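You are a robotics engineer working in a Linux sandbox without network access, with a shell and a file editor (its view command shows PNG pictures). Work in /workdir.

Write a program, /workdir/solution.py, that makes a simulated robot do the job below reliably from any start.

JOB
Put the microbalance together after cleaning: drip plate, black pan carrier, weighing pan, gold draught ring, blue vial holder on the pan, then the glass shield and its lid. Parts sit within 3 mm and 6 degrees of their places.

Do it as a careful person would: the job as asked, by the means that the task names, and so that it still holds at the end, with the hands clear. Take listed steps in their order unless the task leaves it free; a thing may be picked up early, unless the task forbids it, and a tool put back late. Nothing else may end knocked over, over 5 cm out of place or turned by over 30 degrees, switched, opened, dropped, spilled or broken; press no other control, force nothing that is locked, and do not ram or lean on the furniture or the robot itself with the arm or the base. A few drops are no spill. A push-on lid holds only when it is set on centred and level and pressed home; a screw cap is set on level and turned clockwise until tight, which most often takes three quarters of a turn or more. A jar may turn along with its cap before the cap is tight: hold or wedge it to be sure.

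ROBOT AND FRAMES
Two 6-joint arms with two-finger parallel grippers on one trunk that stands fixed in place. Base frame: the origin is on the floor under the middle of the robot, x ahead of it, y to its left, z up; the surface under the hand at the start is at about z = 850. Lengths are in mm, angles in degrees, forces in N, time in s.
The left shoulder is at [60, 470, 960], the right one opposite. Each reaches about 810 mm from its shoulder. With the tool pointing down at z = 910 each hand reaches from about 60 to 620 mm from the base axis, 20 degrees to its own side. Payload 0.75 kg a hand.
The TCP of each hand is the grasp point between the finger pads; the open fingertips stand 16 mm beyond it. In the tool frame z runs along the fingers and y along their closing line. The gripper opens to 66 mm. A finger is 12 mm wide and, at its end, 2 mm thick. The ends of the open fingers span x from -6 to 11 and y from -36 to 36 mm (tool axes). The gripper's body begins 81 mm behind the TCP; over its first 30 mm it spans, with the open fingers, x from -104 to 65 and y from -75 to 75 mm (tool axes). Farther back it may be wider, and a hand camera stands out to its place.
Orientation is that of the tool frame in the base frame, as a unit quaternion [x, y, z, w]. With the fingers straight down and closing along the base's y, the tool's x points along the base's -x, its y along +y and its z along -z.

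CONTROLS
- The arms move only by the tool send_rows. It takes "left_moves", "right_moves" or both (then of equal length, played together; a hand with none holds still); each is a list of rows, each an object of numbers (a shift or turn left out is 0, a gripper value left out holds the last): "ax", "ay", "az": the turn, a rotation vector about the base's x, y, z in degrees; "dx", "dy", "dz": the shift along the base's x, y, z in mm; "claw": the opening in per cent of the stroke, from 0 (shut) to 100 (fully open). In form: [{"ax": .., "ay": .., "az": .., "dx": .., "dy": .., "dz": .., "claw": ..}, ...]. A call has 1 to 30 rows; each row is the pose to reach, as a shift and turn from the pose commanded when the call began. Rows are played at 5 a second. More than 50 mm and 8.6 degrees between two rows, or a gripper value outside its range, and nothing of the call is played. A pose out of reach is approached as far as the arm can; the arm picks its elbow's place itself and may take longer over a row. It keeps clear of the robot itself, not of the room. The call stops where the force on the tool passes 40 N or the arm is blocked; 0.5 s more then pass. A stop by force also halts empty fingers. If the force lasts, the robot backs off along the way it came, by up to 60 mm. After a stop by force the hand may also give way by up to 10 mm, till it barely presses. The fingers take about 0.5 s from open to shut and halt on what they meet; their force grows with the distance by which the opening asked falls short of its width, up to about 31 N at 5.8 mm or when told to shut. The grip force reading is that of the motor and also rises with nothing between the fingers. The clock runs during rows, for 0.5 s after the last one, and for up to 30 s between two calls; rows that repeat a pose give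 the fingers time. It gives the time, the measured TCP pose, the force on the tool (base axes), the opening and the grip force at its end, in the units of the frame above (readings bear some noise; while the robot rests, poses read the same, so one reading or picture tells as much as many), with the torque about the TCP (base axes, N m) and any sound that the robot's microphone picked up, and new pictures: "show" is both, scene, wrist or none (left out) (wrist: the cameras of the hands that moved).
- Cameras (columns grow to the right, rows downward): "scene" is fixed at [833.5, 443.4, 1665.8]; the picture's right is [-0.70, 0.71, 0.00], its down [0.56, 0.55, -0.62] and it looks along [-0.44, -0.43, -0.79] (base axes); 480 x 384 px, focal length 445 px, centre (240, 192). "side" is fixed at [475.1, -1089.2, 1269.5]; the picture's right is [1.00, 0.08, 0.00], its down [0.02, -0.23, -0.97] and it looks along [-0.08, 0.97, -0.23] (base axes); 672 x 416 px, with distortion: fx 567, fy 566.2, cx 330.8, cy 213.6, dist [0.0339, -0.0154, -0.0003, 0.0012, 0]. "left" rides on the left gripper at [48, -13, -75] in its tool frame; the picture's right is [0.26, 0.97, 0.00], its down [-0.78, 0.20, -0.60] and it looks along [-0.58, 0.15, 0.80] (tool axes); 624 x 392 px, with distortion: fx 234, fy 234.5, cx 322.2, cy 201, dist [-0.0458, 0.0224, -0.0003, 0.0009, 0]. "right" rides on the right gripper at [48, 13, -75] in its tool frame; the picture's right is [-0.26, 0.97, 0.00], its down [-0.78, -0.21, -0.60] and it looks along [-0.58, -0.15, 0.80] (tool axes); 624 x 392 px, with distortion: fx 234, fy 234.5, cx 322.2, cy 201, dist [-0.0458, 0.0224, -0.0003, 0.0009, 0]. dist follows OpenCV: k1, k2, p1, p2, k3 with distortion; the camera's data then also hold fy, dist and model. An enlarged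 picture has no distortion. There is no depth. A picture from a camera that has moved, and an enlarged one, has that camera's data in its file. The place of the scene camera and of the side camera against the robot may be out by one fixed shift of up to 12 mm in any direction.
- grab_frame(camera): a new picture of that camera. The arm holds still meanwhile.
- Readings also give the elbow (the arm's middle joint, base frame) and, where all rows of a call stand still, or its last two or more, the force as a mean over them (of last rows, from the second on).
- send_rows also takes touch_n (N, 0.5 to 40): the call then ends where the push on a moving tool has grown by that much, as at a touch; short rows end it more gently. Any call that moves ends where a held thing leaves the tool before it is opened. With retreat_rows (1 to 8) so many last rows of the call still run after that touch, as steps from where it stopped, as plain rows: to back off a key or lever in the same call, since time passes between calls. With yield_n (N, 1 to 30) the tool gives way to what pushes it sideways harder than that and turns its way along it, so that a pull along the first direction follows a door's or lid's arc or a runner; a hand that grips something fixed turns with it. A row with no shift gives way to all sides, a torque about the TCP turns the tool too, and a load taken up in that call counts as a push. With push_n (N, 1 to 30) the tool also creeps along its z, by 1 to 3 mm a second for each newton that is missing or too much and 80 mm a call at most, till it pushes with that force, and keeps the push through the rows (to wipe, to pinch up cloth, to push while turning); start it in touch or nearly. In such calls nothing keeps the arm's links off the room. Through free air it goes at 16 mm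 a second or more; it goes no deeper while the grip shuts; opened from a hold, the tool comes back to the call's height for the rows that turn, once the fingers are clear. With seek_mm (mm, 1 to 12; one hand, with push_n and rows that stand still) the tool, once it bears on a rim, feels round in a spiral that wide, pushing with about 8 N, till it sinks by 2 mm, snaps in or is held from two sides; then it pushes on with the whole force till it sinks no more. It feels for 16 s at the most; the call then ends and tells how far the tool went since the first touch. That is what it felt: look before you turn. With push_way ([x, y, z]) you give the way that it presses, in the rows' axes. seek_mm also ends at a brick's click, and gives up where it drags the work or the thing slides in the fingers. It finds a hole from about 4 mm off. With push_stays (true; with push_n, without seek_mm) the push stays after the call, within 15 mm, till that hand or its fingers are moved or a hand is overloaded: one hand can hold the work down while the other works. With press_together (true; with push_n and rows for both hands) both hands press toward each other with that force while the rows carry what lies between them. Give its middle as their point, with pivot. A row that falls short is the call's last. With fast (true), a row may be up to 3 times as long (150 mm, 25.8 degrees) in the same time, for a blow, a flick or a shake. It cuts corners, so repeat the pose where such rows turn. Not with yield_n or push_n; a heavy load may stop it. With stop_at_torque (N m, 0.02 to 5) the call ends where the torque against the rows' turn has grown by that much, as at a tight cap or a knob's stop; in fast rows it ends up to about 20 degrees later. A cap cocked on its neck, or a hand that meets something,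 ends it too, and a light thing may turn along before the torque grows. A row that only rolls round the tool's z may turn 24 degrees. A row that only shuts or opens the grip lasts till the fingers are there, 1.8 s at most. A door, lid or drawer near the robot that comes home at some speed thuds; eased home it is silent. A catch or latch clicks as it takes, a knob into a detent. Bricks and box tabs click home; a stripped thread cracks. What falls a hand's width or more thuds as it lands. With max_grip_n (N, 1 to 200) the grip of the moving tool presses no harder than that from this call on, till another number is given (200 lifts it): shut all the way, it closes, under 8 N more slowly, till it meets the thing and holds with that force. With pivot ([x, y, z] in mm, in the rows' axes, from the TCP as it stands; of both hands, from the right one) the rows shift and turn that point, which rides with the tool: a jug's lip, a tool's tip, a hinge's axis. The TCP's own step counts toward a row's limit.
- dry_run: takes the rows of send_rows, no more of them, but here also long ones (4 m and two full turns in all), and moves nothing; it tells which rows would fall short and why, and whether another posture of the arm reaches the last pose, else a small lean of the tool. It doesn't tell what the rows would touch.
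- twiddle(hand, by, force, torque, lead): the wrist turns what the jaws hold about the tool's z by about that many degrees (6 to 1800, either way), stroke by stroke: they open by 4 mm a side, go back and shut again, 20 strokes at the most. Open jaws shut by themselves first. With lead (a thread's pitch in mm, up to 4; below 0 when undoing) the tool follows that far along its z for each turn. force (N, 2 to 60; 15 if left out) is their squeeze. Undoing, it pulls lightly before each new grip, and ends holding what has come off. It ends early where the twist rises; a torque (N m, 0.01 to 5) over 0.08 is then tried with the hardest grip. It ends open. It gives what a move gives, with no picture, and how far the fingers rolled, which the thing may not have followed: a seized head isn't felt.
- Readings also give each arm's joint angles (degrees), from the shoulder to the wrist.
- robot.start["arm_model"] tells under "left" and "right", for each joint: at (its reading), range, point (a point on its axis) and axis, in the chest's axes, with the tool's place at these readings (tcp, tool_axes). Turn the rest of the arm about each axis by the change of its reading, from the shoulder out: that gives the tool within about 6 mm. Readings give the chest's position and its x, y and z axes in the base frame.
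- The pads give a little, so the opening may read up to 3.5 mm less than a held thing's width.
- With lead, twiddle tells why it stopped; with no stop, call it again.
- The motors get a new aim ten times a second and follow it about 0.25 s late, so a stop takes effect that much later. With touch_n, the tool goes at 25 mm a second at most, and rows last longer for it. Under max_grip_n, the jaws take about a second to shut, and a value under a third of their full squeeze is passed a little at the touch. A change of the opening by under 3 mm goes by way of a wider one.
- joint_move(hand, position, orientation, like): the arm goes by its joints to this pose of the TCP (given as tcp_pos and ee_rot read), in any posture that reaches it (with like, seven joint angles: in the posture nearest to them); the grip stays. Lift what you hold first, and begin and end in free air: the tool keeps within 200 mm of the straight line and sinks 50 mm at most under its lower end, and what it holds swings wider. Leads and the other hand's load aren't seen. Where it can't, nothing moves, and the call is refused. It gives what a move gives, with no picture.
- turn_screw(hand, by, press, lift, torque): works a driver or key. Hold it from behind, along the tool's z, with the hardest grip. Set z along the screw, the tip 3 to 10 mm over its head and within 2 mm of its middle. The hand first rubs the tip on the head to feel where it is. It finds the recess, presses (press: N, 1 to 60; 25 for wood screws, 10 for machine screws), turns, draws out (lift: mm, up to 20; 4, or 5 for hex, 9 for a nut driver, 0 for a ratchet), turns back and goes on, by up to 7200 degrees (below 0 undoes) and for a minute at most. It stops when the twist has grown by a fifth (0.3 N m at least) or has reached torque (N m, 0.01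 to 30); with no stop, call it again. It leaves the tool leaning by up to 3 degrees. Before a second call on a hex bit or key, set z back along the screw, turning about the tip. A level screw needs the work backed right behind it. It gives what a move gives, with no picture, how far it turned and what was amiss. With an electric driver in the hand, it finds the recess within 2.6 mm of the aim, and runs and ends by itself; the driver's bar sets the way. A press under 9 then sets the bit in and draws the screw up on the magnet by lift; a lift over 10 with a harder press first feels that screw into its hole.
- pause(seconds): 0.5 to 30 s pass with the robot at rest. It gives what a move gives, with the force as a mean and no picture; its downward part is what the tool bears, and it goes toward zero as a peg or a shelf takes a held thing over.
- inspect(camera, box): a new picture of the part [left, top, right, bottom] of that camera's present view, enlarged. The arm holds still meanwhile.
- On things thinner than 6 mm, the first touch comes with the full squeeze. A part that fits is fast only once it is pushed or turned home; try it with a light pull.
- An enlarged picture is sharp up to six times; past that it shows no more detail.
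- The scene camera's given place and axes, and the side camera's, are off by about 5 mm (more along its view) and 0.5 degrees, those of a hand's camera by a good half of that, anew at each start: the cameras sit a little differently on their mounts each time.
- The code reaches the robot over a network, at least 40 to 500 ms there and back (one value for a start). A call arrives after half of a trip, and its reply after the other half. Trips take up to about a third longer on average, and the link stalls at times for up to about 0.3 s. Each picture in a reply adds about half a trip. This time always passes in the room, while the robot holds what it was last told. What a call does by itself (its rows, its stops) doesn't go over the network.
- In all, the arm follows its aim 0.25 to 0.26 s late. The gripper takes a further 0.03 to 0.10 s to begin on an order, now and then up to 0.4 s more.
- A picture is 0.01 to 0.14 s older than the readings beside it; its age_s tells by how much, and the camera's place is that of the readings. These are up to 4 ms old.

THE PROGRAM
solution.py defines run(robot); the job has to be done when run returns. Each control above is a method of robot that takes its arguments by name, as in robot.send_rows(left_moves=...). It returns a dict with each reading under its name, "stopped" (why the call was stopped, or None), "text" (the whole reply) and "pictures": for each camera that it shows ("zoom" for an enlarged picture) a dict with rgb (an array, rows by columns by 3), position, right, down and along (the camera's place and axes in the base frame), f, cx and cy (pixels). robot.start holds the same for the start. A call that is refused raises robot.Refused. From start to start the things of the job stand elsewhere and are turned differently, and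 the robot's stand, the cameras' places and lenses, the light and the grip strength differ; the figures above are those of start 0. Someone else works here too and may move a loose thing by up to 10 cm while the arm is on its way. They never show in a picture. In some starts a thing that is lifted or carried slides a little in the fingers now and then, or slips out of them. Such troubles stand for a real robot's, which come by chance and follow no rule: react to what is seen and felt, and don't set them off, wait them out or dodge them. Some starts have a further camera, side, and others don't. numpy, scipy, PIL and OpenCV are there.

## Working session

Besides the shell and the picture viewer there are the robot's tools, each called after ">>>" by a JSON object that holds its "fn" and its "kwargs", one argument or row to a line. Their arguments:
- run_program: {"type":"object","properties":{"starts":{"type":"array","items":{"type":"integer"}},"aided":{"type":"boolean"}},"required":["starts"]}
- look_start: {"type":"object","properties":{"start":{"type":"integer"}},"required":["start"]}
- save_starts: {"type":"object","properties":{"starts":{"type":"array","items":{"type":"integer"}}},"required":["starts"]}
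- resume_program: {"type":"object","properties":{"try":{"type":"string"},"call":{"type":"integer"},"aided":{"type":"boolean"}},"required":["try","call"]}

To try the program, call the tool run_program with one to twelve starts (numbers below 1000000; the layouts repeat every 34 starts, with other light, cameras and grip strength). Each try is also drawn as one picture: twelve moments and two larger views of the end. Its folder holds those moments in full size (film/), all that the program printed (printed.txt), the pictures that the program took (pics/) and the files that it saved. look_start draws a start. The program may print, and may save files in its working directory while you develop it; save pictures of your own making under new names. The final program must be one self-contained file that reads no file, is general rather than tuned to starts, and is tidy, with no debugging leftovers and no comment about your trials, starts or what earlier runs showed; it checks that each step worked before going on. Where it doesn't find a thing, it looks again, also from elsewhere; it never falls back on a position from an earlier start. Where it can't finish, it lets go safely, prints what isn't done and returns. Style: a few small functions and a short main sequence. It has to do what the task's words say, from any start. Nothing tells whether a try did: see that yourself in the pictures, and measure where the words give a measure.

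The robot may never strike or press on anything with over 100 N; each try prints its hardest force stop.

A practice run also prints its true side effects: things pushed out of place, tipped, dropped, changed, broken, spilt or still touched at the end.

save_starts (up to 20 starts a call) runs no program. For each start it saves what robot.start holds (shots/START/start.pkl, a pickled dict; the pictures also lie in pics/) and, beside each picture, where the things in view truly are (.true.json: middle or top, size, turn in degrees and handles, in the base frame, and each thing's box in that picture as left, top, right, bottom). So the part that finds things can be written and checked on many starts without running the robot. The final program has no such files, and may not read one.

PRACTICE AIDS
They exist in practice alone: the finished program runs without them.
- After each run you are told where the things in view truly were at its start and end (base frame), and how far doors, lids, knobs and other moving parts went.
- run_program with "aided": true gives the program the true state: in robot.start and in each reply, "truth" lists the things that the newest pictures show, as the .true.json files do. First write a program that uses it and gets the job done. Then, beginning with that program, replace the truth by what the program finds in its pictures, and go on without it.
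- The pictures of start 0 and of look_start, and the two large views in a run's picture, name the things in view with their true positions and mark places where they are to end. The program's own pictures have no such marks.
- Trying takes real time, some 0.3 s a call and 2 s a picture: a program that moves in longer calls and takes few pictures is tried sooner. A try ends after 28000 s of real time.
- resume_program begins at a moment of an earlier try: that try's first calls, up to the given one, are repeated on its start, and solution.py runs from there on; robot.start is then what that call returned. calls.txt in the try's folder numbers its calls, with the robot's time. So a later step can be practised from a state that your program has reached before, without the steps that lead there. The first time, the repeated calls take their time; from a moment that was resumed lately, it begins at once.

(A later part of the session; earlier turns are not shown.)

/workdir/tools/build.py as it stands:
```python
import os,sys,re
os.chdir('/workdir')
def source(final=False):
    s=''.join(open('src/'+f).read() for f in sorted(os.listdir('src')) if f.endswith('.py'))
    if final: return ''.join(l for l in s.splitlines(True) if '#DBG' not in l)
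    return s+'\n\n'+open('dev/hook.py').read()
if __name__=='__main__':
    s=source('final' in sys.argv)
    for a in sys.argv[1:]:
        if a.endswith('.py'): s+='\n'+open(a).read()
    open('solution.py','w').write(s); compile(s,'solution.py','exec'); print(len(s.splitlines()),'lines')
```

>>> {"fn": "run_program", "kwargs": {
  "starts": [0,3,5,17,22,26],
  "aided": true
}}

```text
start 0: the program ran to its end; ended at 1296 s after 558 calls; force stops 0; side effects: none; picture: runs/016_start0/film.png
truly, at the start (base frame, mm): drip plate middle [595.0, -114.0, 857.0], turned -144.0 degrees; pan carrier middle [322.0, 300.0, 862.0], turned 116.0 degrees; weighing pan middle [360.0, -23.0, 857.0], turned 88.0 degrees; draught ring middle [404.0, -178.0, 873.0], turned 69.0 degrees; vial holder middle [356.0, 50.0, 870.0], turned 85.0 degrees; glass shield middle [431.0, 239.0, 900.0], turned 111.0 degrees; shield lid middle [583.0, 318.0, 866.0], turned -129.0 degrees; microbalance middle [555.0, 90.0, 893.0], turned -90.0 degrees; cell light button middle [658.0, -110.0, 1140.0], slid to -0.0 (shut 0.0, open 2.0)
truly, at the end (base frame, mm): drip plate middle [583.0, 90.0, 909.0], turned -109.0 degrees; pan carrier middle [583.0, 90.0, 930.0], turned 86.0 degrees; weighing pan middle [583.0, 90.0, 944.0], turned 102.0 degrees; draught ring middle [583.0, 89.0, 928.0], turned 83.0 degrees; vial holder middle [584.0, 91.0, 965.0], turned 120.0 degrees; glass shield middle [583.0, 90.0, 952.0], turned 136.0 degrees; shield lid middle [584.0, 89.0, 1011.0], turned -176.0 degrees; top drawer middle [519.0, -375.0, 736.0], slid to 0.0 (shut 0.0, open 475.0)
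truly, parts that move: cell light button slides from 0 (shut) to 2 (open) mm: -0 at the start, -0 to -0 on the way, -0 at the end; top drawer slides from 0 (shut) to 475 (open) mm: 0 at the start, 0 to 0 on the way, 0 at the end; second drawer slides from 0 (shut) to 475 (open) mm: 0 at the start, 0 to 0 on the way, 0 at the end; tare key slides from 0 (shut) to 2 (open) mm: -0 at the start, -0 to -0 on the way, -0 at the end; scale power key slides from 0 (shut) to 2 (open) mm: -0 at the start, -0 to -0 on the way, -0 at the end
the drip plate is not where it was
The balance is put together.
calls 558 pics 260 real 2570 cpu 351

start 3: the program ran to its end; ended at 753 s after 415 calls; force stops 0; side effects: none; picture: runs/016_start3/film.png
truly, at the start (base frame, mm): drip plate middle [489.0, -23.0, 857.0], turned -28.0 degrees; pan carrier middle [278.0, 63.0, 862.0], turned -169.0 degrees; weighing pan middle [265.0, 176.0, 857.0], turned -81.0 degrees; draught ring middle [354.0, 5.0, 873.0], turned -178.0 degrees; vial holder middle [343.0, 81.0, 870.0], turned -152.0 degrees; glass shield middle [323.0, 385.0, 900.0], turned -112.0 degrees; shield lid middle [479.0, 421.0, 866.0], turned -5.0 degrees; microbalance middle [455.0, 190.0, 893.0], turned -90.0 degrees
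truly, at the end (base frame, mm): drip plate middle [484.0, 190.0, 909.0], turned 20.0 degrees; pan carrier middle [483.0, 190.0, 930.0], turned -140.0 degrees; weighing pan middle [483.0, 190.0, 944.0], turned -82.0 degrees; draught ring middle [484.0, 189.0, 928.0], turned -149.0 degrees; vial holder middle [484.0, 190.0, 965.0], turned -124.0 degrees; glass shield middle [483.0, 190.0, 952.0], turned -94.0 degrees; shield lid middle [484.0, 189.0, 1011.0], turned -37.0 degrees; microbalance middle [455.0, 190.0, 893.0], turned -90.0 degrees; top drawer middle [419.0, -275.0, 736.0], slid to 0.0 (shut 0.0, open 475.0); vortex mixer key middle [659.0, -385.0, 876.0], slid to -0.0 (shut 0.0, open 2.0)
truly, parts that move: top drawer slides from 0 (shut) to 475 (open) mm: 0 at the start, 0 to 0 on the way, 0 at the end; vortex mixer key slides from 0 (shut) to 2 (open) mm: -0 at the start, -0 to -0 on the way, -0 at the end; scale power key slides from 0 (shut) to 2 (open) mm: -0 at the start, -0 to -0 on the way, -0 at the end; tare key slides from 0 (shut) to 2 (open) mm: -0 at the start, -0 to -0 on the way, -0 at the end; cell light button slides from 0 (shut) to 2 (open) mm: -0 at the start, -0 to -0 on the way, -0 at the end
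The balance is put together.
calls 415 pics 202 real 1732 cpu 217

start 5: the program ran to its end; ended at 682 s after 417 calls; force stops 0; side effects: none; picture: runs/016_start5/film.png
truly, at the start (base frame, mm): drip plate middle [496.0, -26.0, 857.0], turned -73.0 degrees; pan carrier middle [292.0, 163.0, 862.0], turned 46.0 degrees; weighing pan middle [266.0, 82.0, 857.0], turned 107.0 degrees; draught ring middle [375.0, 4.0, 873.0], turned 94.0 degrees; vial holder middle [300.0, -30.0, 870.0], turned 79.0 degrees; glass shield middle [280.0, 296.0, 900.0], turned -165.0 degrees; shield lid middle [484.0, 402.0, 866.0], turned -39.0 degrees; cell light button middle [558.0, -60.0, 1140.0], slid to -0.0 (shut 0.0, open 2.0); microbalance middle [455.0, 140.0, 893.0], turned -90.0 degrees
truly, at the end (base frame, mm): drip plate middle [483.0, 139.0, 909.0], turned -43.0 degrees; pan carrier middle [483.0, 140.0, 930.0], turned 47.0 degrees; weighing pan middle [483.0, 139.0, 944.0], turned 123.0 degrees; draught ring middle [483.0, 139.0, 928.0], turned 109.0 degrees; vial holder middle [483.0, 139.0, 965.0], turned 95.0 degrees; glass shield middle [483.0, 139.0, 952.0], turned -171.0 degrees; shield lid middle [483.0, 139.0, 1011.0], turned -67.0 degrees; vortex mixer key middle [659.0, -435.0, 876.0], slid to -0.0 (shut 0.0, open 2.0); microbalance middle [455.0, 140.0, 893.0], turned -90.0 degrees; vortex cup middle [730.0, -435.0, 955.0], slid to -0.0 (shut 0.0, open 3.0)
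truly, parts that move: cell light button slides from 0 (shut) to 2 (open) mm: -0 at the start, -0 to -0 on the way, -0 at the end; top drawer slides from 0 (shut) to 475 (open) mm: 0 at the start, 0 to 0 on the way, 0 at the end; vortex cup slides from 0 (shut) to 3 (open) mm: -0 at the start, -0 to -0 on the way, -0 at the end; scale power key slides from 0 (shut) to 2 (open) mm: -0 at the start, -0 to -0 on the way, -0 at the end; tare key slides from 0 (shut) to 2 (open) mm: -0 at the start, -0 to -0 on the way, -0 at the end; vortex mixer key slides from 0 (shut) to 2 (open) mm: -0 at the start, -0 to -0 on the way, -0 at the end; second drawer slides from 0 (shut) to 475 (open) mm: 0 at the start, 0 to 0 on the way, 0 at the end
The balance is put together.
calls 417 pics 202 real 1626 cpu 231

start 17: the program ran to its end; ended at 1003 s after 506 calls; force stops 0; side effects: none; picture: runs/016_start17/film.png
truly, at the start (base frame, mm): drip plate middle [556.0, -103.0, 857.0], turned -6.0 degrees; pan carrier middle [353.0, -102.0, 862.0], turned -78.0 degrees; weighing pan middle [445.0, -128.0, 857.0], turned 109.0 degrees; draught ring middle [431.0, -36.0, 873.0], turned 14.0 degrees; vial holder middle [345.0, 62.0, 870.0], turned -37.0 degrees; glass shield middle [403.0, 306.0, 900.0], turned 169.0 degrees; shield lid middle [531.0, 282.0, 866.0], turned -97.0 degrees; microbalance middle [555.0, 90.0, 893.0], turned -90.0 degrees; cell light button middle [658.0, -110.0, 1140.0], slid to -0.0 (shut 0.0, open 2.0)
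truly, at the end (base frame, mm): drip plate middle [583.0, 90.0, 909.0], turned -48.0 degrees; pan carrier middle [583.0, 90.0, 930.0], turned -49.0 degrees; weighing pan middle [584.0, 90.0, 944.0], turned 155.0 degrees; draught ring middle [583.0, 90.0, 928.0], turned 45.0 degrees; vial holder middle [583.0, 90.0, 965.0], turned 24.0 degrees; glass shield middle [583.0, 90.0, 952.0], turned -180.0 degrees; shield lid middle [583.0, 90.0, 1011.0], turned -81.0 degrees; top drawer middle [519.0, -375.0, 736.0], slid to 0.0 (shut 0.0, open 475.0)
truly, parts that move: cell light button slides from 0 (shut) to 2 (open) mm: -0 at the start, -0 to -0 on the way, -0 at the end; top drawer slides from 0 (shut) to 475 (open) mm: 0 at the start, 0 to 0 on the way, 0 at the end; second drawer slides from 0 (shut) to 475 (open) mm: 0 at the start, 0 to 0 on the way, 0 at the end; scale power key slides from 0 (shut) to 2 (open) mm: -0 at the start, -0 to -0 on the way, -0 at the end; tare key slides from 0 (shut) to 2 (open) mm: -0 at the start, -0 to -0 on the way, -0 at the end
The balance is put together.
calls 506 pics 241 real 2031 cpu 228

start 22: the program ran to its end; ended at 942 s after 501 calls; force stops 0; side effects: none; picture: runs/016_start22/film.png
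truly, at the start (base frame, mm): drip plate middle [561.0, -159.0, 857.0], turned -16.0 degrees; pan carrier middle [303.0, -58.0, 862.0], turned 10.0 degrees; weighing pan middle [345.0, 136.0, 857.0], turned 146.0 degrees; draught ring middle [277.0, -200.0, 873.0], turned 138.0 degrees; vial holder middle [370.0, -139.0, 870.0], turned 73.0 degrees; glass shield middle [405.0, 258.0, 900.0], turned 29.0 degrees; shield lid middle [552.0, 149.0, 866.0], turned -93.0 degrees; microbalance middle [505.0, -10.0, 893.0], turned -90.0 degrees; cell light button middle [608.0, -210.0, 1140.0], slid to -0.0 (shut 0.0, open 2.0)
truly, at the end (base frame, mm): drip plate middle [533.0, -10.0, 909.0], turned -36.0 degrees; pan carrier middle [533.0, -10.0, 930.0], turned 8.0 degrees; weighing pan middle [533.0, -10.0, 944.0], turned 131.0 degrees; draught ring middle [533.0, -10.0, 928.0], turned 168.0 degrees; vial holder middle [533.0, -10.0, 965.0], turned -39.0 degrees; glass shield middle [534.0, -10.0, 952.0], turned 18.0 degrees; shield lid middle [534.0, -10.0, 1011.0], turned -141.0 degrees; top drawer middle [469.0, -475.0, 736.0], slid to 0.0 (shut 0.0, open 475.0); cell light button middle [608.0, -210.0, 1140.0], slid to -0.0 (shut 0.0, open 2.0)
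truly, parts that move: cell light button slides from 0 (shut) to 2 (open) mm: -0 at the start, -0 to -0 on the way, -0 at the end; top drawer slides from 0 (shut) to 475 (open) mm: 0 at the start, 0 to 0 on the way, 0 at the end; scale power key slides from 0 (shut) to 2 (open) mm: -0 at the start, -0 to -0 on the way, -0 at the end; second drawer slides from 0 (shut) to 475 (open) mm: 0 at the start, 0 to 0 on the way, 0 at the end; tare key slides from 0 (shut) to 2 (open) mm: -0 at the start, -0 to -0 on the way, -0 at the end
the drip plate is not where it was
The balance is put together.
calls 501 pics 241 real 2154 cpu 358

start 26: the program ran to its end; ended at 748 s after 452 calls; force stops 0; side effects: none; picture: runs/016_start26/film.png
truly, at the start (base frame, mm): drip plate middle [315.0, -164.0, 857.0], turned 89.0 degrees; pan carrier middle [352.0, 115.0, 862.0], turned 87.0 degrees; weighing pan middle [313.0, 24.0, 857.0], turned 51.0 degrees; draught ring middle [421.0, -122.0, 873.0], turned 57.0 degrees; vial holder middle [526.0, -97.0, 870.0], turned 145.0 degrees; glass shield middle [346.0, 262.0, 900.0], turned -75.0 degrees; shield lid middle [513.0, 241.0, 866.0], turned -169.0 degrees; microbalance middle [505.0, 40.0, 893.0], turned -90.0 degrees; cell light button middle [608.0, -160.0, 1140.0], slid to -0.0 (shut 0.0, open 2.0)
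truly, at the end (base frame, mm): drip plate middle [533.0, 40.0, 909.0], turned 135.0 degrees; pan carrier middle [533.0, 40.0, 930.0], turned 13.0 degrees; weighing pan middle [533.0, 40.0, 944.0], turned 50.0 degrees; draught ring middle [533.0, 40.0, 928.0], turned 72.0 degrees; vial holder middle [533.0, 40.0, 965.0], turned 114.0 degrees; glass shield middle [533.0, 40.0, 952.0], turned -78.0 degrees; shield lid middle [533.0, 40.0, 1011.0], turned 146.0 degrees
truly, parts that move: cell light button slides from 0 (shut) to 2 (open) mm: -0 at the start, -0 to -0 on the way, -0 at the end; top drawer slides from 0 (shut) to 475 (open) mm: 0 at the start, 0 to 0 on the way, 0 at the end; second drawer slides from 0 (shut) to 475 (open) mm: 0 at the start, 0 to 0 on the way, 0 at the end; tare key slides from 0 (shut) to 2 (open) mm: -0 at the start, -0 to -0 on the way, -0 at the end; scale power key slides from 0 (shut) to 2 (open) mm: -0 at the start, -0 to -0 on the way, -0 at the end; vortex cup slides from 0 (shut) to 3 (open) mm: -0 at the start, -0 to -0 on the way, -0 at the end; vortex mixer key slides from 0 (shut) to 2 (open) mm: -0 at the start, -0 to -0 on the way, -0 at the end
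The balance is put together.
calls 452 pics 215 real 1772 cpu 230
```

```bash
cd /workdir; rm -rf src_v4; cp -r src src_v4; python dev/digest.py 016 | grep "==\|LAY \|FROM\|<<" | grep -v "RELAY c" | sed 's/<<[0-9]* MOVED [^>]*>>/m/g' | cut -c1-290
```

```text
== 016_start0
[14] shield L50 LAY c9 sight_hand2.63 P3.74x4 s1 P4.71 s4 m G3.6 s5 m m <<45 found glass shield True [413.2 208.1 897.6] 90 -177 TRUE [[367.0, 200.0, 898.0], 90]>>
[45] holder L60 LAY c30 P6.68 s1 P7.63 s6 G18.5 s6 m m <<79 found vial holder True [332.2 124.3 868.3] 104 -132 TRUE [[323.0, 104.0, 864.0], 104]>> <<79 SETUP DONE>>
[334] holder L60 RELAY FROM104 c78 P47.62x2 s1 P48.60 s5 G17.5 L49.51x15(-187.4,-126.3,27 l4 t60 ERR16.9) s4 L50.53x16(-196.2,-142.5,8 l2 t60 ERR17.9) s2 L51.54x16(-197.0,-141.6,1 l1 t60 ERR16.9)
[422] shield L35 RELAY FROM90 c30 P60.55x4 s1 P61.66 s5 m G3.3 L62.80(-222.8,-47.0,40 l8 t30) s4 L63.85(-217.6,-42.2,8 l0 t30) s2 L64.81(-216.4,-43.0,1 l1 t30)
[462] shield L35 c3 P66.71 s1 P67.69 s4 m G3.6 L68.71(3.4,7.3,129 l2 t34) s9 L69.76(-0.4,1.0,68 l2 t34) s8 L70.73(-0.0,0.3,52 l0 t34) R71.74 => True [-0.2 0.3 0.1] 0.1
== 016_start17
[14] shield L50 LAY c8 sight_hand2.63 P3.70 s1 P4.72 s4 m G4.0 s3 m s1 m s1 m s1 <<46 found glass shield True [389.1 339.7 898. ] 90 -73 TRUE [[412.0, 298.0, 898.0], 90]>>
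[46] carrier R50 LAY c845 <<46 SETUP DONE>>
[365] shield L55 RELAY FROM90 c26 P55.68 s1 P56.74 s7 G2.9 L57.78(-218.0,-191.9,9 l3 t51) s3 L58.81(-216.5,-181.9,9 l0 t51 ERR1.6) s4 L59.77(-216.5,-183.1,2 l2 t51 ERR1.6)
[408] shield L35 c2 P61.77 s1 P62.75 s5 m G3.6 L63.72(-11.1,10.7,130 l2 t37) s7 L64.74(-1.6,0.4,65 l0 t37) s8 L65.76(0.7,0.5,52 l0 t37) R66.82 => True [0.4 0.5 0.2] 0.0
== 016_start22
[14] shield L55 LAY c8 sight_hand2.60 P3.73x9 s1 P4.74 s3 m G3.5 s3 m s1 m s1 m s1 m m <<45 found glass shield True [351.3 216.2 897.4] 90 170 TRUE [[310.0, 231.0, 897.0], 90]>>
[45] holder R60 LAY c28 sight_hand6.54 P7.56 s1 P8.57 s6 G18.0 s3 m s2 <<79 found vial holder True [ 367.5 -172.2 867.5] 103 107 TRUE [[369.0, -147.0, 864.0], 104]>> <<79 SETUP DONE>>
[87] plate R30 c1 m P11.06x21 <<90 TROUBLE the drip plate is not where it was>> <<99 found drip plate True [ 495.4 -193.6 850. ] 0 0 TRUE [[502.0, -188.0, 857.0], 0]>>
[282] holder R60 RELAY FROM103 c57 P41.55 s1 P42.47x21 s6 G17.7 L43.49x15(-201.1,-2.6,27 l0 t59) s3 L44.52x16(-196.8,19.0,9 l0 t59) s2 L45.56x16(-197.3,18.1,0 l0 t59)
[369] shield L35 RELAY FROM90 c30 P54.64 s1 P55.66 s5 m G3.5 L56.80(-249.6,126.6,25 l9 t28) s3 L57.83(-216.4,119.7,10 l0 t28) s3 L58.80(-216.4,118.5,1 l1 t28)
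[409] shield R40 c4 P60.62 s1 P61.69 s5 m G3.8 L62.68(-2.0,-6.1,131 l0 t40) s5 L63.67(-0.1,0.1,66 l1 t40) s6 L64.70(0.3,-0.1,53 l1 t40) R65.76 => True [0.7 0.1 0.2] 0.0
== 016_start26
[14] shield L45 LAY c8 sight_hand2.58 P3.72 s1 P4.76 s5 m G4.0 s1 m s1 m s7 m <<49 found glass shield True [310.1 283.5 897.4] 90 -95 TRUE [[301.0, 225.0, 897.0], 90]>>
[49] carrier R50 LAY c844 <<49 SETUP DONE>>
[57] plate L30 c1 P7.56 s1 P8.69 s4 G2.2 L9.62(4.9,-2.8,106 l2 t31) s5 L10.68(-0.6,1.5,69 l0 t32) s3 L11.67(0.7,-0.1,65 l2 t31) <<88 BLOCKED [ 0.7 -0.1 13. ]>> s1 L12.67(0.0,-0.5,68 l1 t31) s4 L13.75(-0.2,0.6,52 l0 t32) R14.75 => True [-0.6 0.1 -0. ] 0.0
[113] carrier L30 c6 P16.72 s1 P17.79 s3 G36.2 L18.61(-4.6,5.3,127 l5 t30) s4 L19.68(0.6,-0.1,95 l0 t30) s6 L20.64(0.3,0.0,70 l0 t30) <<143 BLOCKED [0.3 0. 2. ]>> s1 L21.67(0.7,-0.7,92 l0 t30) s8 L22.63(0.1,0.2,68 l0 t30) R23.67 => True [ 0.1 0.3 -0.1] 0.1
[311] shield L45 RELAY FROM90 c25 P47.68 s1 P48.74 s6 m G2.8 L49.79(-217.9,-129.2,30 l1 t43) s5 L50.84(-217.6,-151.7,9 l0 t43) s3 L51.78(-216.7,-151.1,1 l1 t43)
== 016_start3
[14] shield L45 LAY c8 sight_hand2.61 P3.68 s1 P4.73 s4 m G3.9 s5 room18.6 <<44 found glass shield True [285.9 368.3 897.3] 90 15 TRUE [[329.0, 374.0, 897.0], 90]>>
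[44] carrier R50 LAY c841 <<44 SETUP DONE>>
[279] shield L45 RELAY FROM90 c22 room17.3 P42.67 s1 P43.72 s5 m G3.0 L44.75(-100.9,-177.0,8 l2 t43) s4 L45.78(-117.4,-191.5,7 l0 t43) s4 L46.77(-115.6,-192.5,2 l2 t43)
== 016_start5
[14] shield L45 LAY c8 sight_hand2.57 P3.66 s1 P4.66 s4 m G3.8 s2 m s1 m s3 <<45 found glass shield True [235.7 307.2 897.4] 90 -5 TRUE [[285.0, 299.0, 897.0], 90]>>
[45] carrier L50 LAY c841 <<45 SETUP DONE>>
[282] shield L45 RELAY FROM90 c22 P42.64 s1 P43.64 s6 m G2.9 L44.73(-180.0,-151.6,25 l1 t43) s4 L45.78(-166.6,-161.9,10 l1 t43) s5 L46.73(-166.6,-162.5,1 l1 t43)
```

```bash
cd /workdir && cat > dev/x_noside.py <<'E'
# practice only: as if there were no side camera
_main = _run
def _run(robot):
    robot.start = dict(robot.start, pictures={k: v for k, v in robot.start['pictures'].items() if k != 'side'})
    _main(robot)
E
python tools/build.py dev/x_noside.py
```

```text
1250 lines
```

>>> {"fn": "run_program", "kwargs": {
  "starts": [41,44,46,49,55,56,60,63,65,67],
  "aided": true
}}

```text
start 41: the program ran to its end; ended at 528 s after 304 calls; force stops 0; side effects: none; picture: runs/017_start41/film.png
truly, at the start (base frame, mm): drip plate middle [551.0, -111.0, 857.0], turned -158.0 degrees; pan carrier middle [370.0, 138.0, 862.0], turned -43.0 degrees; weighing pan middle [380.0, -187.0, 857.0], turned 86.0 degrees; draught ring middle [398.0, -97.0, 873.0], turned -85.0 degrees; vial holder middle [339.0, -7.0, 870.0], turned -1.0 degrees; glass shield middle [409.0, 249.0, 900.0], turned 81.0 degrees; shield lid middle [554.0, 226.0, 866.0], turned 149.0 degrees; microbalance middle [505.0, 40.0, 893.0], turned -90.0 degrees; cell light button middle [608.0, -160.0, 1140.0], slid to -0.0 (shut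 0.0, open 2.0)
truly, at the end (base frame, mm): drip plate middle [533.0, 40.0, 909.0], turned -115.0 degrees; pan carrier middle [533.0, 40.0, 930.0], turned -76.0 degrees; weighing pan middle [533.0, 40.0, 944.0], turned 55.0 degrees; draught ring middle [534.0, 40.0, 928.0], turned -70.0 degrees; vial holder middle [533.0, 39.0, 965.0], turned -1.0 degrees; glass shield middle [533.0, 40.0, 952.0], turned 105.0 degrees; shield lid middle [534.0, 40.0, 1011.0], turned 104.0 degrees; top drawer middle [469.0, -425.0, 736.0], slid to 0.0 (shut 0.0, open 475.0); cell light button middle [608.0, -160.0, 1140.0], slid to -0.0 (shut 0.0, open 2.0)
truly, parts that move: cell light button slides from 0 (shut) to 2 (open) mm: -0 at the start, -0 to -0 on the way, -0 at the end; top drawer slides from 0 (shut) to 475 (open) mm: 0 at the start, 0 to 0 on the way, 0 at the end; tare key slides from 0 (shut) to 2 (open) mm: -0 at the start, -0 to -0 on the way, -0 at the end; scale power key slides from 0 (shut) to 2 (open) mm: -0 at the start, -0 to -0 on the way, -0 at the end; second drawer slides from 0 (shut) to 475 (open) mm: 0 at the start, 0 to 0 on the way, 0 at the end
The balance is put together.
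calls 304 pics 105 real 882 cpu 77

start 44: the program ran to its end; ended at 2445 s after 736 calls; force stops 0; side effects: none; picture: runs/017_start44/film.png
truly, at the start (base frame, mm): drip plate middle [557.0, -224.0, 857.0], turned -174.0 degrees; pan carrier middle [500.0, -115.0, 862.0], turned -170.0 degrees; weighing pan middle [335.0, -15.0, 857.0], turned 57.0 degrees; draught ring middle [422.0, -201.0, 873.0], turned 140.0 degrees; vial holder middle [393.0, -119.0, 870.0], turned 12.0 degrees; glass shield middle [372.0, 244.0, 900.0], turned 72.0 degrees; shield lid middle [542.0, 138.0, 866.0], turned 174.0 degrees; microbalance middle [505.0, -10.0, 893.0], turned -90.0 degrees; cell light button middle [608.0, -210.0, 1140.0], slid to -0.0 (shut 0.0, open 2.0)
truly, at the end (base frame, mm): drip plate middle [533.0, -11.0, 909.0], turned -157.0 degrees; pan carrier middle [533.0, -10.0, 930.0], turned 130.0 degrees; weighing pan middle [533.0, -9.0, 944.0], turned 73.0 degrees; draught ring middle [532.0, -10.0, 928.0], turned -168.0 degrees; vial holder middle [533.0, -8.0, 965.0], turned 42.0 degrees; glass shield middle [372.0, 244.0, 900.0], turned 72.0 degrees; shield lid middle [542.0, 138.0, 866.0], turned 174.0 degrees
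truly, parts that move: cell light button slides from 0 (shut) to 2 (open) mm: -0 at the start, -0 to -0 on the way, -0 at the end; top drawer slides from 0 (shut) to 475 (open) mm: 0 at the start, 0 to 0 on the way, 0 at the end; tare key slides from 0 (shut) to 2 (open) mm: -0 at the start, -0 to -0 on the way, -0 at the end; scale power key slides from 0 (shut) to 2 (open) mm: -0 at the start, -0 to -0 on the way, -0 at the end; vortex mixer key slides from 0 (shut) to 2 (open) mm: -0 at the start, -0 to -0 on the way, -0 at the end; vortex cup slides from 0 (shut) to 3 (open) mm: -0 at the start, -0 to -0 on the way, -0 at the end; second drawer slides from 0 (shut) to 475 (open) mm: 0 at the start, 0 to 0 on the way, 0 at the end
the draught ring is not where it was
the draught ring cannot be made out in the hand
the vial holder does not sit right
the vial holder cannot be made out in the hand
the vial holder is not where it was
the vial holder is not to be found
the vial holder is not to be found
the vial holder is not to be found
the vial holder is not to be found
the vial holder is not to be found
the vial holder is not to be found
the vial holder is not to be found
the vial holder is not to be found
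the vial holder is not to be found
the vial holder is not to be found
Not in place: vial holder, glass shield, shield lid
calls 736 pics 235 real 3713 cpu 616

start 46: the program ran to its end; ended at 1467 s after 529 calls; force stops 0; side effects: none; picture: runs/017_start46/film.png
truly, at the start (base frame, mm): drip plate middle [526.0, -6.0, 857.0], turned -98.0 degrees; pan carrier middle [297.0, 174.0, 862.0], turned -164.0 degrees; weighing pan middle [417.0, 48.0, 857.0], turned 123.0 degrees; draught ring middle [366.0, -87.0, 873.0], turned -31.0 degrees; vial holder middle [242.0, 86.0, 870.0], turned -5.0 degrees; glass shield middle [333.0, 482.0, 900.0], turned -141.0 degrees; shield lid middle [479.0, 379.0, 866.0], turned -4.0 degrees; cell light button middle [558.0, -10.0, 1140.0], slid to -0.0 (shut 0.0, open 2.0); microbalance middle [455.0, 190.0, 893.0], turned -90.0 degrees; top drawer middle [419.0, -275.0, 736.0], slid to 0.0 (shut 0.0, open 475.0); tube cap middle [715.0, -63.0, 967.0], turned -140.0 degrees; tube cap middle [715.0, -125.0, 967.0], turned -118.0 degrees
truly, at the end (base frame, mm): drip plate middle [483.0, 190.0, 909.0], turned -82.0 degrees; pan carrier middle [483.0, 190.0, 930.0], turned -134.0 degrees; weighing pan middle [483.0, 190.0, 944.0], turned 23.0 degrees; draught ring middle [483.0, 191.0, 928.0], turned 0.0 degrees; vial holder middle [483.0, 189.0, 965.0], turned 26.0 degrees; glass shield middle [483.0, 190.0, 952.0], turned 175.0 degrees; shield lid middle [482.0, 190.0, 1011.0], turned -19.0 degrees; top drawer middle [419.0, -275.0, 736.0], slid to 0.0 (shut 0.0, open 475.0); vortex mixer key middle [659.0, -385.0, 876.0], slid to -0.0 (shut 0.0, open 2.0)
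truly, parts that move: cell light button slides from 0 (shut) to 2 (open) mm: -0 at the start, -0 to -0 on the way, -0 at the end; top drawer slides from 0 (shut) to 475 (open) mm: 0 at the start, 0 to 0 on the way, 0 at the end; vortex mixer key slides from 0 (shut) to 2 (open) mm: -0 at the start, -0 to -0 on the way, -0 at the end; tare key slides from 0 (shut) to 2 (open) mm: -0 at the start, -0 to -0 on the way, -0 at the end; scale power key slides from 0 (shut) to 2 (open) mm: -0 at the start, -0 to -0 on the way, -0 at the end; second drawer slides from 0 (shut) to 475 (open) mm: 0 at the start, 0 to 0 on the way, 0 at the end
the pan carrier is not where it was
the weighing pan is not where it was
the weighing pan is not to be found
the weighing pan is not to be found
the weighing pan is not to be found
the weighing pan is not to be found
The balance is put together.
calls 529 pics 186 real 2440 cpu 385

start 49: the program ran to its end; ended at 565 s after 311 calls; force stops 0; side effects: none; picture: runs/017_start49/film.png
truly, at the start (base frame, mm): drip plate middle [489.0, -163.0, 857.0], turned -104.0 degrees; pan carrier middle [356.0, 235.0, 862.0], turned 138.0 degrees; weighing pan middle [386.0, -142.0, 857.0], turned -166.0 degrees; draught ring middle [366.0, 65.0, 873.0], turned 162.0 degrees; vial holder middle [394.0, -65.0, 870.0], turned 179.0 degrees; glass shield middle [467.0, 174.0, 900.0], turned 84.0 degrees; shield lid middle [612.0, 177.0, 866.0], turned -18.0 degrees; microbalance middle [555.0, -10.0, 893.0], turned -90.0 degrees; cell light button middle [658.0, -210.0, 1140.0], slid to -0.0 (shut 0.0, open 2.0)
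truly, at the end (base frame, mm): drip plate middle [583.0, -10.0, 909.0], turned -120.0 degrees; pan carrier middle [583.0, -10.0, 930.0], turned 172.0 degrees; weighing pan middle [583.0, -11.0, 944.0], turned 163.0 degrees; draught ring middle [582.0, -11.0, 928.0], turned 174.0 degrees; vial holder middle [584.0, -12.0, 965.0], turned -159.0 degrees; glass shield middle [583.0, -10.0, 952.0], turned 42.0 degrees; shield lid middle [583.0, -11.0, 1011.0], turned -62.0 degrees; top drawer middle [519.0, -475.0, 736.0], slid to 0.0 (shut 0.0, open 475.0)
truly, parts that move: cell light button slides from 0 (shut) to 2 (open) mm: -0 at the start, -0 to -0 on the way, -0 at the end; top drawer slides from 0 (shut) to 475 (open) mm: 0 at the start, 0 to 0 on the way, 0 at the end; second drawer slides from 0 (shut) to 475 (open) mm: 0 at the start, 0 to 0 on the way, 0 at the end; tare key slides from 0 (shut) to 2 (open) mm: -0 at the start, -0 to -0 on the way, -0 at the end; scale power key slides from 0 (shut) to 2 (open) mm: -0 at the start, -0 to -0 on the way, -0 at the end
The balance is put together.
calls 311 pics 109 real 1064 cpu 102

start 55: the program ran to its end; ended at 718 s after 365 calls; force stops 0; side effects: none; picture: runs/017_start55/film.png
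truly, at the start (base frame, mm): drip plate middle [475.0, -163.0, 857.0], turned 14.0 degrees; pan carrier middle [380.0, -37.0, 862.0], turned 11.0 degrees; weighing pan middle [495.0, 224.0, 857.0], turned 167.0 degrees; draught ring middle [592.0, -51.0, 873.0], turned -1.0 degrees; vial holder middle [407.0, 154.0, 870.0], turned 172.0 degrees; glass shield middle [379.0, 262.0, 900.0], turned 108.0 degrees; shield lid middle [609.0, 334.0, 866.0], turned -154.0 degrees; microbalance middle [555.0, 90.0, 893.0], turned -90.0 degrees
truly, at the end (base frame, mm): drip plate middle [583.0, 90.0, 909.0], turned 36.0 degrees; pan carrier middle [583.0, 90.0, 930.0], turned 69.0 degrees; weighing pan middle [584.0, 90.0, 944.0], turned -120.0 degrees; draught ring middle [583.0, 90.0, 928.0], turned 60.0 degrees; vial holder middle [584.0, 89.0, 965.0], turned 129.0 degrees; glass shield middle [584.0, 89.0, 952.0], turned 87.0 degrees; shield lid middle [583.0, 89.0, 1011.0], turned 163.0 degrees; top drawer middle [519.0, -375.0, 736.0], slid to 0.0 (shut 0.0, open 475.0)
truly, parts that move: top drawer slides from 0 (shut) to 475 (open) mm: 0 at the start, 0 to 0 on the way, 0 at the end; second drawer slides from 0 (shut) to 475 (open) mm: 0 at the start, 0 to 0 on the way, 0 at the end; cell light button slides from 0 (shut) to 2 (open) mm: -0 at the start, -0 to -0 on the way, -0 at the end; tare key slides from 0 (shut) to 2 (open) mm: -0 at the start, -0 to -0 on the way, -0 at the end; scale power key slides from 0 (shut) to 2 (open) mm: -0 at the start, -0 to -0 on the way, -0 at the end
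the pan carrier is not where it was
The balance is put together.
calls 365 pics 138 real 1197 cpu 150

start 56: the program ran to its end; ended at 562 s after 289 calls; force stops 0; side effects: none; picture: runs/017_start56/film.png
truly, at the start (base frame, mm): drip plate middle [561.0, -159.0, 857.0], turned -16.0 degrees; pan carrier middle [303.0, -58.0, 862.0], turned 10.0 degrees; weighing pan middle [345.0, 136.0, 857.0], turned 146.0 degrees; draught ring middle [277.0, -200.0, 873.0], turned 138.0 degrees; vial holder middle [370.0, -138.0, 870.0], turned 73.0 degrees; glass shield middle [405.0, 258.0, 900.0], turned 29.0 degrees; shield lid middle [552.0, 149.0, 866.0], turned -93.0 degrees; cell light button middle [608.0, -210.0, 1140.0], slid to -0.0 (shut 0.0, open 2.0); microbalance middle [505.0, -10.0, 893.0], turned -90.0 degrees
truly, at the end (base frame, mm): drip plate middle [533.0, -9.0, 909.0], turned 12.0 degrees; pan carrier middle [533.0, -10.0, 930.0], turned 24.0 degrees; weighing pan middle [533.0, -10.0, 944.0], turned 98.0 degrees; draught ring middle [533.0, -10.0, 928.0], turned 168.0 degrees; vial holder middle [532.0, -10.0, 965.0], turned 108.0 degrees; glass shield middle [534.0, -10.0, 952.0], turned -9.0 degrees; shield lid middle [534.0, -10.0, 1011.0], turned -142.0 degrees; top drawer middle [469.0, -475.0, 736.0], slid to 0.0 (shut 0.0, open 475.0); cell light button middle [608.0, -210.0, 1140.0], slid to -0.0 (shut 0.0, open 2.0)
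truly, parts that move: cell light button slides from 0 (shut) to 2 (open) mm: -0 at the start, -0 to -0 on the way, -0 at the end; top drawer slides from 0 (shut) to 475 (open) mm: 0 at the start, 0 to 0 on the way, 0 at the end; tare key slides from 0 (shut) to 2 (open) mm: -0 at the start, -0 to -0 on the way, -0 at the end; scale power key slides from 0 (shut) to 2 (open) mm: -0 at the start, -0 to -0 on the way, -0 at the end; second drawer slides from 0 (shut) to 475 (open) mm: 0 at the start, 0 to 0 on the way, 0 at the end
the weighing pan is not where it was
The balance is put together.
calls 289 pics 110 real 975 cpu 118

start 60: the program ran to its end; ended at 524 s after 286 calls; force stops 0; side effects: none; picture: runs/017_start60/film.png
truly, at the start (base frame, mm): drip plate middle [315.0, -164.0, 857.0], turned 89.0 degrees; pan carrier middle [352.0, 115.0, 862.0], turned 87.0 degrees; weighing pan middle [313.0, 25.0, 857.0], turned 51.0 degrees; draught ring middle [421.0, -122.0, 873.0], turned 57.0 degrees; vial holder middle [526.0, -97.0, 870.0], turned 145.0 degrees; glass shield middle [346.0, 262.0, 900.0], turned -75.0 degrees; shield lid middle [513.0, 241.0, 866.0], turned -169.0 degrees; microbalance middle [505.0, 40.0, 893.0], turned -90.0 degrees; cell light button middle [608.0, -160.0, 1140.0], slid to -0.0 (shut 0.0, open 2.0)
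truly, at the end (base frame, mm): drip plate middle [533.0, 40.0, 909.0], turned 135.0 degrees; pan carrier middle [533.0, 40.0, 930.0], turned 74.0 degrees; weighing pan middle [533.0, 39.0, 944.0], turned 50.0 degrees; draught ring middle [533.0, 40.0, 928.0], turned 72.0 degrees; vial holder middle [533.0, 39.0, 965.0], turned 116.0 degrees; glass shield middle [533.0, 41.0, 952.0], turned -117.0 degrees; shield lid middle [534.0, 40.0, 1011.0], turned 147.0 degrees; top drawer middle [469.0, -425.0, 736.0], slid to 0.0 (shut 0.0, open 475.0); cell light button middle [608.0, -160.0, 1140.0], slid to -0.0 (shut 0.0, open 2.0)
truly, parts that move: cell light button slides from 0 (shut) to 2 (open) mm: -0 at the start, -0 to -0 on the way, -0 at the end; top drawer slides from 0 (shut) to 475 (open) mm: 0 at the start, 0 to 0 on the way, 0 at the end; second drawer slides from 0 (shut) to 475 (open) mm: 0 at the start, 0 to 0 on the way, 0 at the end; tare key slides from 0 (shut) to 2 (open) mm: -0 at the start, -0 to -0 on the way, -0 at the end; scale power key slides from 0 (shut) to 2 (open) mm: -0 at the start, -0 to -0 on the way, -0 at the end
The balance is put together.
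calls 286 pics 105 real 965 cpu 108

start 63: the program ran to its end; ended at 851 s after 393 calls; force stops 0; side effects: none; picture: runs/017_start63/film.png
truly, at the start (base frame, mm): drip plate middle [557.0, -113.0, 857.0], turned 88.0 degrees; pan carrier middle [378.0, -51.0, 862.0], turned -122.0 degrees; weighing pan middle [352.0, 148.0, 857.0], turned -168.0 degrees; draught ring middle [440.0, -183.0, 873.0], turned -117.0 degrees; vial holder middle [308.0, -93.0, 870.0], turned 147.0 degrees; glass shield middle [378.0, 263.0, 900.0], turned -106.0 degrees; shield lid middle [523.0, 256.0, 866.0], turned 81.0 degrees; microbalance middle [505.0, 90.0, 893.0], turned -90.0 degrees; cell light button middle [608.0, -110.0, 1140.0], slid to -0.0 (shut 0.0, open 2.0)
truly, at the end (base frame, mm): drip plate middle [534.0, 90.0, 909.0], turned 131.0 degrees; pan carrier middle [533.0, 90.0, 930.0], turned -106.0 degrees; weighing pan middle [533.0, 91.0, 944.0], turned 148.0 degrees; draught ring middle [534.0, 89.0, 928.0], turned -71.0 degrees; vial holder middle [532.0, 92.0, 965.0], turned 159.0 degrees; glass shield middle [534.0, 90.0, 952.0], turned -109.0 degrees; shield lid middle [533.0, 90.0, 1011.0], turned 52.0 degrees; top drawer middle [469.0, -375.0, 736.0], slid to 0.0 (shut 0.0, open 475.0)
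truly, parts that move: cell light button slides from 0 (shut) to 2 (open) mm: -0 at the start, -0 to -0 on the way, -0 at the end; top drawer slides from 0 (shut) to 475 (open) mm: 0 at the start, 0 to 0 on the way, 0 at the end; tare key slides from 0 (shut) to 2 (open) mm: -0 at the start, -0 to -0 on the way, -0 at the end; scale power key slides from 0 (shut) to 2 (open) mm: -0 at the start, -0 to -0 on the way, -0 at the end; second drawer slides from 0 (shut) to 475 (open) mm: 0 at the start, 0 to 0 on the way, 0 at the end
the vial holder cannot be made out in the hand
The balance is put together.
calls 393 pics 141 real 1560 cpu 200

start 65: the program ran to its end; ended at 554 s after 302 calls; force stops 0; side effects: none; picture: runs/017_start65/film.png
truly, at the start (base frame, mm): drip plate middle [418.0, -99.0, 857.0], turned -144.0 degrees; pan carrier middle [255.0, 139.0, 862.0], turned 112.0 degrees; weighing pan middle [252.0, 47.0, 857.0], turned -91.0 degrees; draught ring middle [286.0, -45.0, 873.0], turned 24.0 degrees; vial holder middle [309.0, -137.0, 870.0], turned -55.0 degrees; glass shield middle [297.0, 352.0, 900.0], turned -168.0 degrees; shield lid middle [472.0, 273.0, 866.0], turned -118.0 degrees; microbalance middle [455.0, 90.0, 893.0], turned -90.0 degrees
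truly, at the end (base frame, mm): drip plate middle [483.0, 89.0, 909.0], turned -117.0 degrees; pan carrier middle [483.0, 90.0, 930.0], turned 126.0 degrees; weighing pan middle [484.0, 90.0, 944.0], turned -75.0 degrees; draught ring middle [482.0, 89.0, 928.0], turned 34.0 degrees; vial holder middle [483.0, 89.0, 965.0], turned -41.0 degrees; glass shield middle [483.0, 90.0, 952.0], turned -180.0 degrees; shield lid middle [484.0, 90.0, 1011.0], turned -163.0 degrees; top drawer middle [419.0, -375.0, 736.0], slid to 0.0 (shut 0.0, open 475.0); vortex mixer key middle [659.0, -485.0, 876.0], slid to -0.0 (shut 0.0, open 2.0); vortex cup middle [730.0, -485.0, 955.0], slid to -0.0 (shut 0.0, open 3.0)
truly, parts that move: top drawer slides from 0 (shut) to 475 (open) mm: 0 at the start, 0 to 0 on the way, 0 at the end; cell light button slides from 0 (shut) to 2 (open) mm: -0 at the start, -0 to -0 on the way, -0 at the end; vortex cup slides from 0 (shut) to 3 (open) mm: -0 at the start, -0 to -0 on the way, -0 at the end; second drawer slides from 0 (shut) to 475 (open) mm: 0 at the start, 0 to 0 on the way, 0 at the end; tare key slides from 0 (shut) to 2 (open) mm: -0 at the start, -0 to -0 on the way, -0 at the end; vortex mixer key slides from 0 (shut) to 2 (open) mm: -0 at the start, -0 to -0 on the way, -0 at the end; scale power key slides from 0 (shut) to 2 (open) mm: -0 at the start, -0 to -0 on the way, -0 at the end
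stopped in row 9 (left hand): the held thing left the tool; the commanded pose is now the measured one
The balance is put together.
calls 302 pics 110 real 1013 cpu 110

start 67: the program ran to its end; ended at 584 s after 300 calls; force stops 0; side effects: none; picture: runs/017_start67/film.png
truly, at the start (base frame, mm): drip plate middle [490.0, -189.0, 857.0], turned -78.0 degrees; pan carrier middle [310.0, -73.0, 862.0], turned 4.0 degrees; weighing pan middle [286.0, -4.0, 857.0], turned 167.0 degrees; draught ring middle [401.0, -83.0, 873.0], turned -78.0 degrees; vial holder middle [367.0, -173.0, 870.0], turned 27.0 degrees; glass shield middle [351.0, 286.0, 900.0], turned -18.0 degrees; shield lid middle [508.0, 197.0, 866.0], turned -99.0 degrees; cell light button middle [558.0, -160.0, 1140.0], slid to -0.0 (shut 0.0, open 2.0); microbalance middle [455.0, 40.0, 893.0], turned -90.0 degrees; tube cap middle [715.0, -213.0, 967.0], turned -140.0 degrees; tube cap middle [715.0, -275.0, 967.0], turned -118.0 degrees
truly, at the end (base frame, mm): drip plate middle [483.0, 40.0, 909.0], turned -33.0 degrees; pan carrier middle [483.0, 40.0, 930.0], turned 20.0 degrees; weighing pan middle [483.0, 40.0, 944.0], turned -177.0 degrees; draught ring middle [483.0, 40.0, 928.0], turned -108.0 degrees; vial holder middle [483.0, 41.0, 965.0], turned -16.0 degrees; glass shield middle [482.0, 40.0, 952.0], turned -16.0 degrees; shield lid middle [482.0, 40.0, 1011.0], turned -98.0 degrees; cell light button middle [558.0, -160.0, 1140.0], slid to -0.0 (shut 0.0, open 2.0); vortex mixer key middle [659.0, -535.0, 876.0], slid to -0.0 (shut 0.0, open 2.0)
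truly, parts that move: cell light button slides from 0 (shut) to 2 (open) mm: -0 at the start, -0 to -0 on the way, -0 at the end; top drawer slides from 0 (shut) to 475 (open) mm: 0 at the start, 0 to 0 on the way, 0 at the end; tare key slides from 0 (shut) to 2 (open) mm: -0 at the start, -0 to -0 on the way, -0 at the end; vortex mixer key slides from 0 (shut) to 2 (open) mm: -0 at the start, -0 to -0 on the way, -0 at the end; scale power key slides from 0 (shut) to 2 (open) mm: -0 at the start, -0 to -0 on the way, -0 at the end
The balance is put together.
calls 300 pics 113 real 1085 cpu 154
```

```bash
cd /workdir; ls; wc -l src/*
```

```text
dev
pics
runs
shots
solution.py
src
src_v1
src_v2
src_v3
src_v4
start0
tools
view
   69 src/1_shapes.py
  180 src/2_geometry.py
  159 src/3_vision.py
  166 src/4_arm.py
   78 src/5_search.py
  192 src/6_bench.py
  169 src/7_plan.py
  164 src/8_handle.py
 1177 total
```

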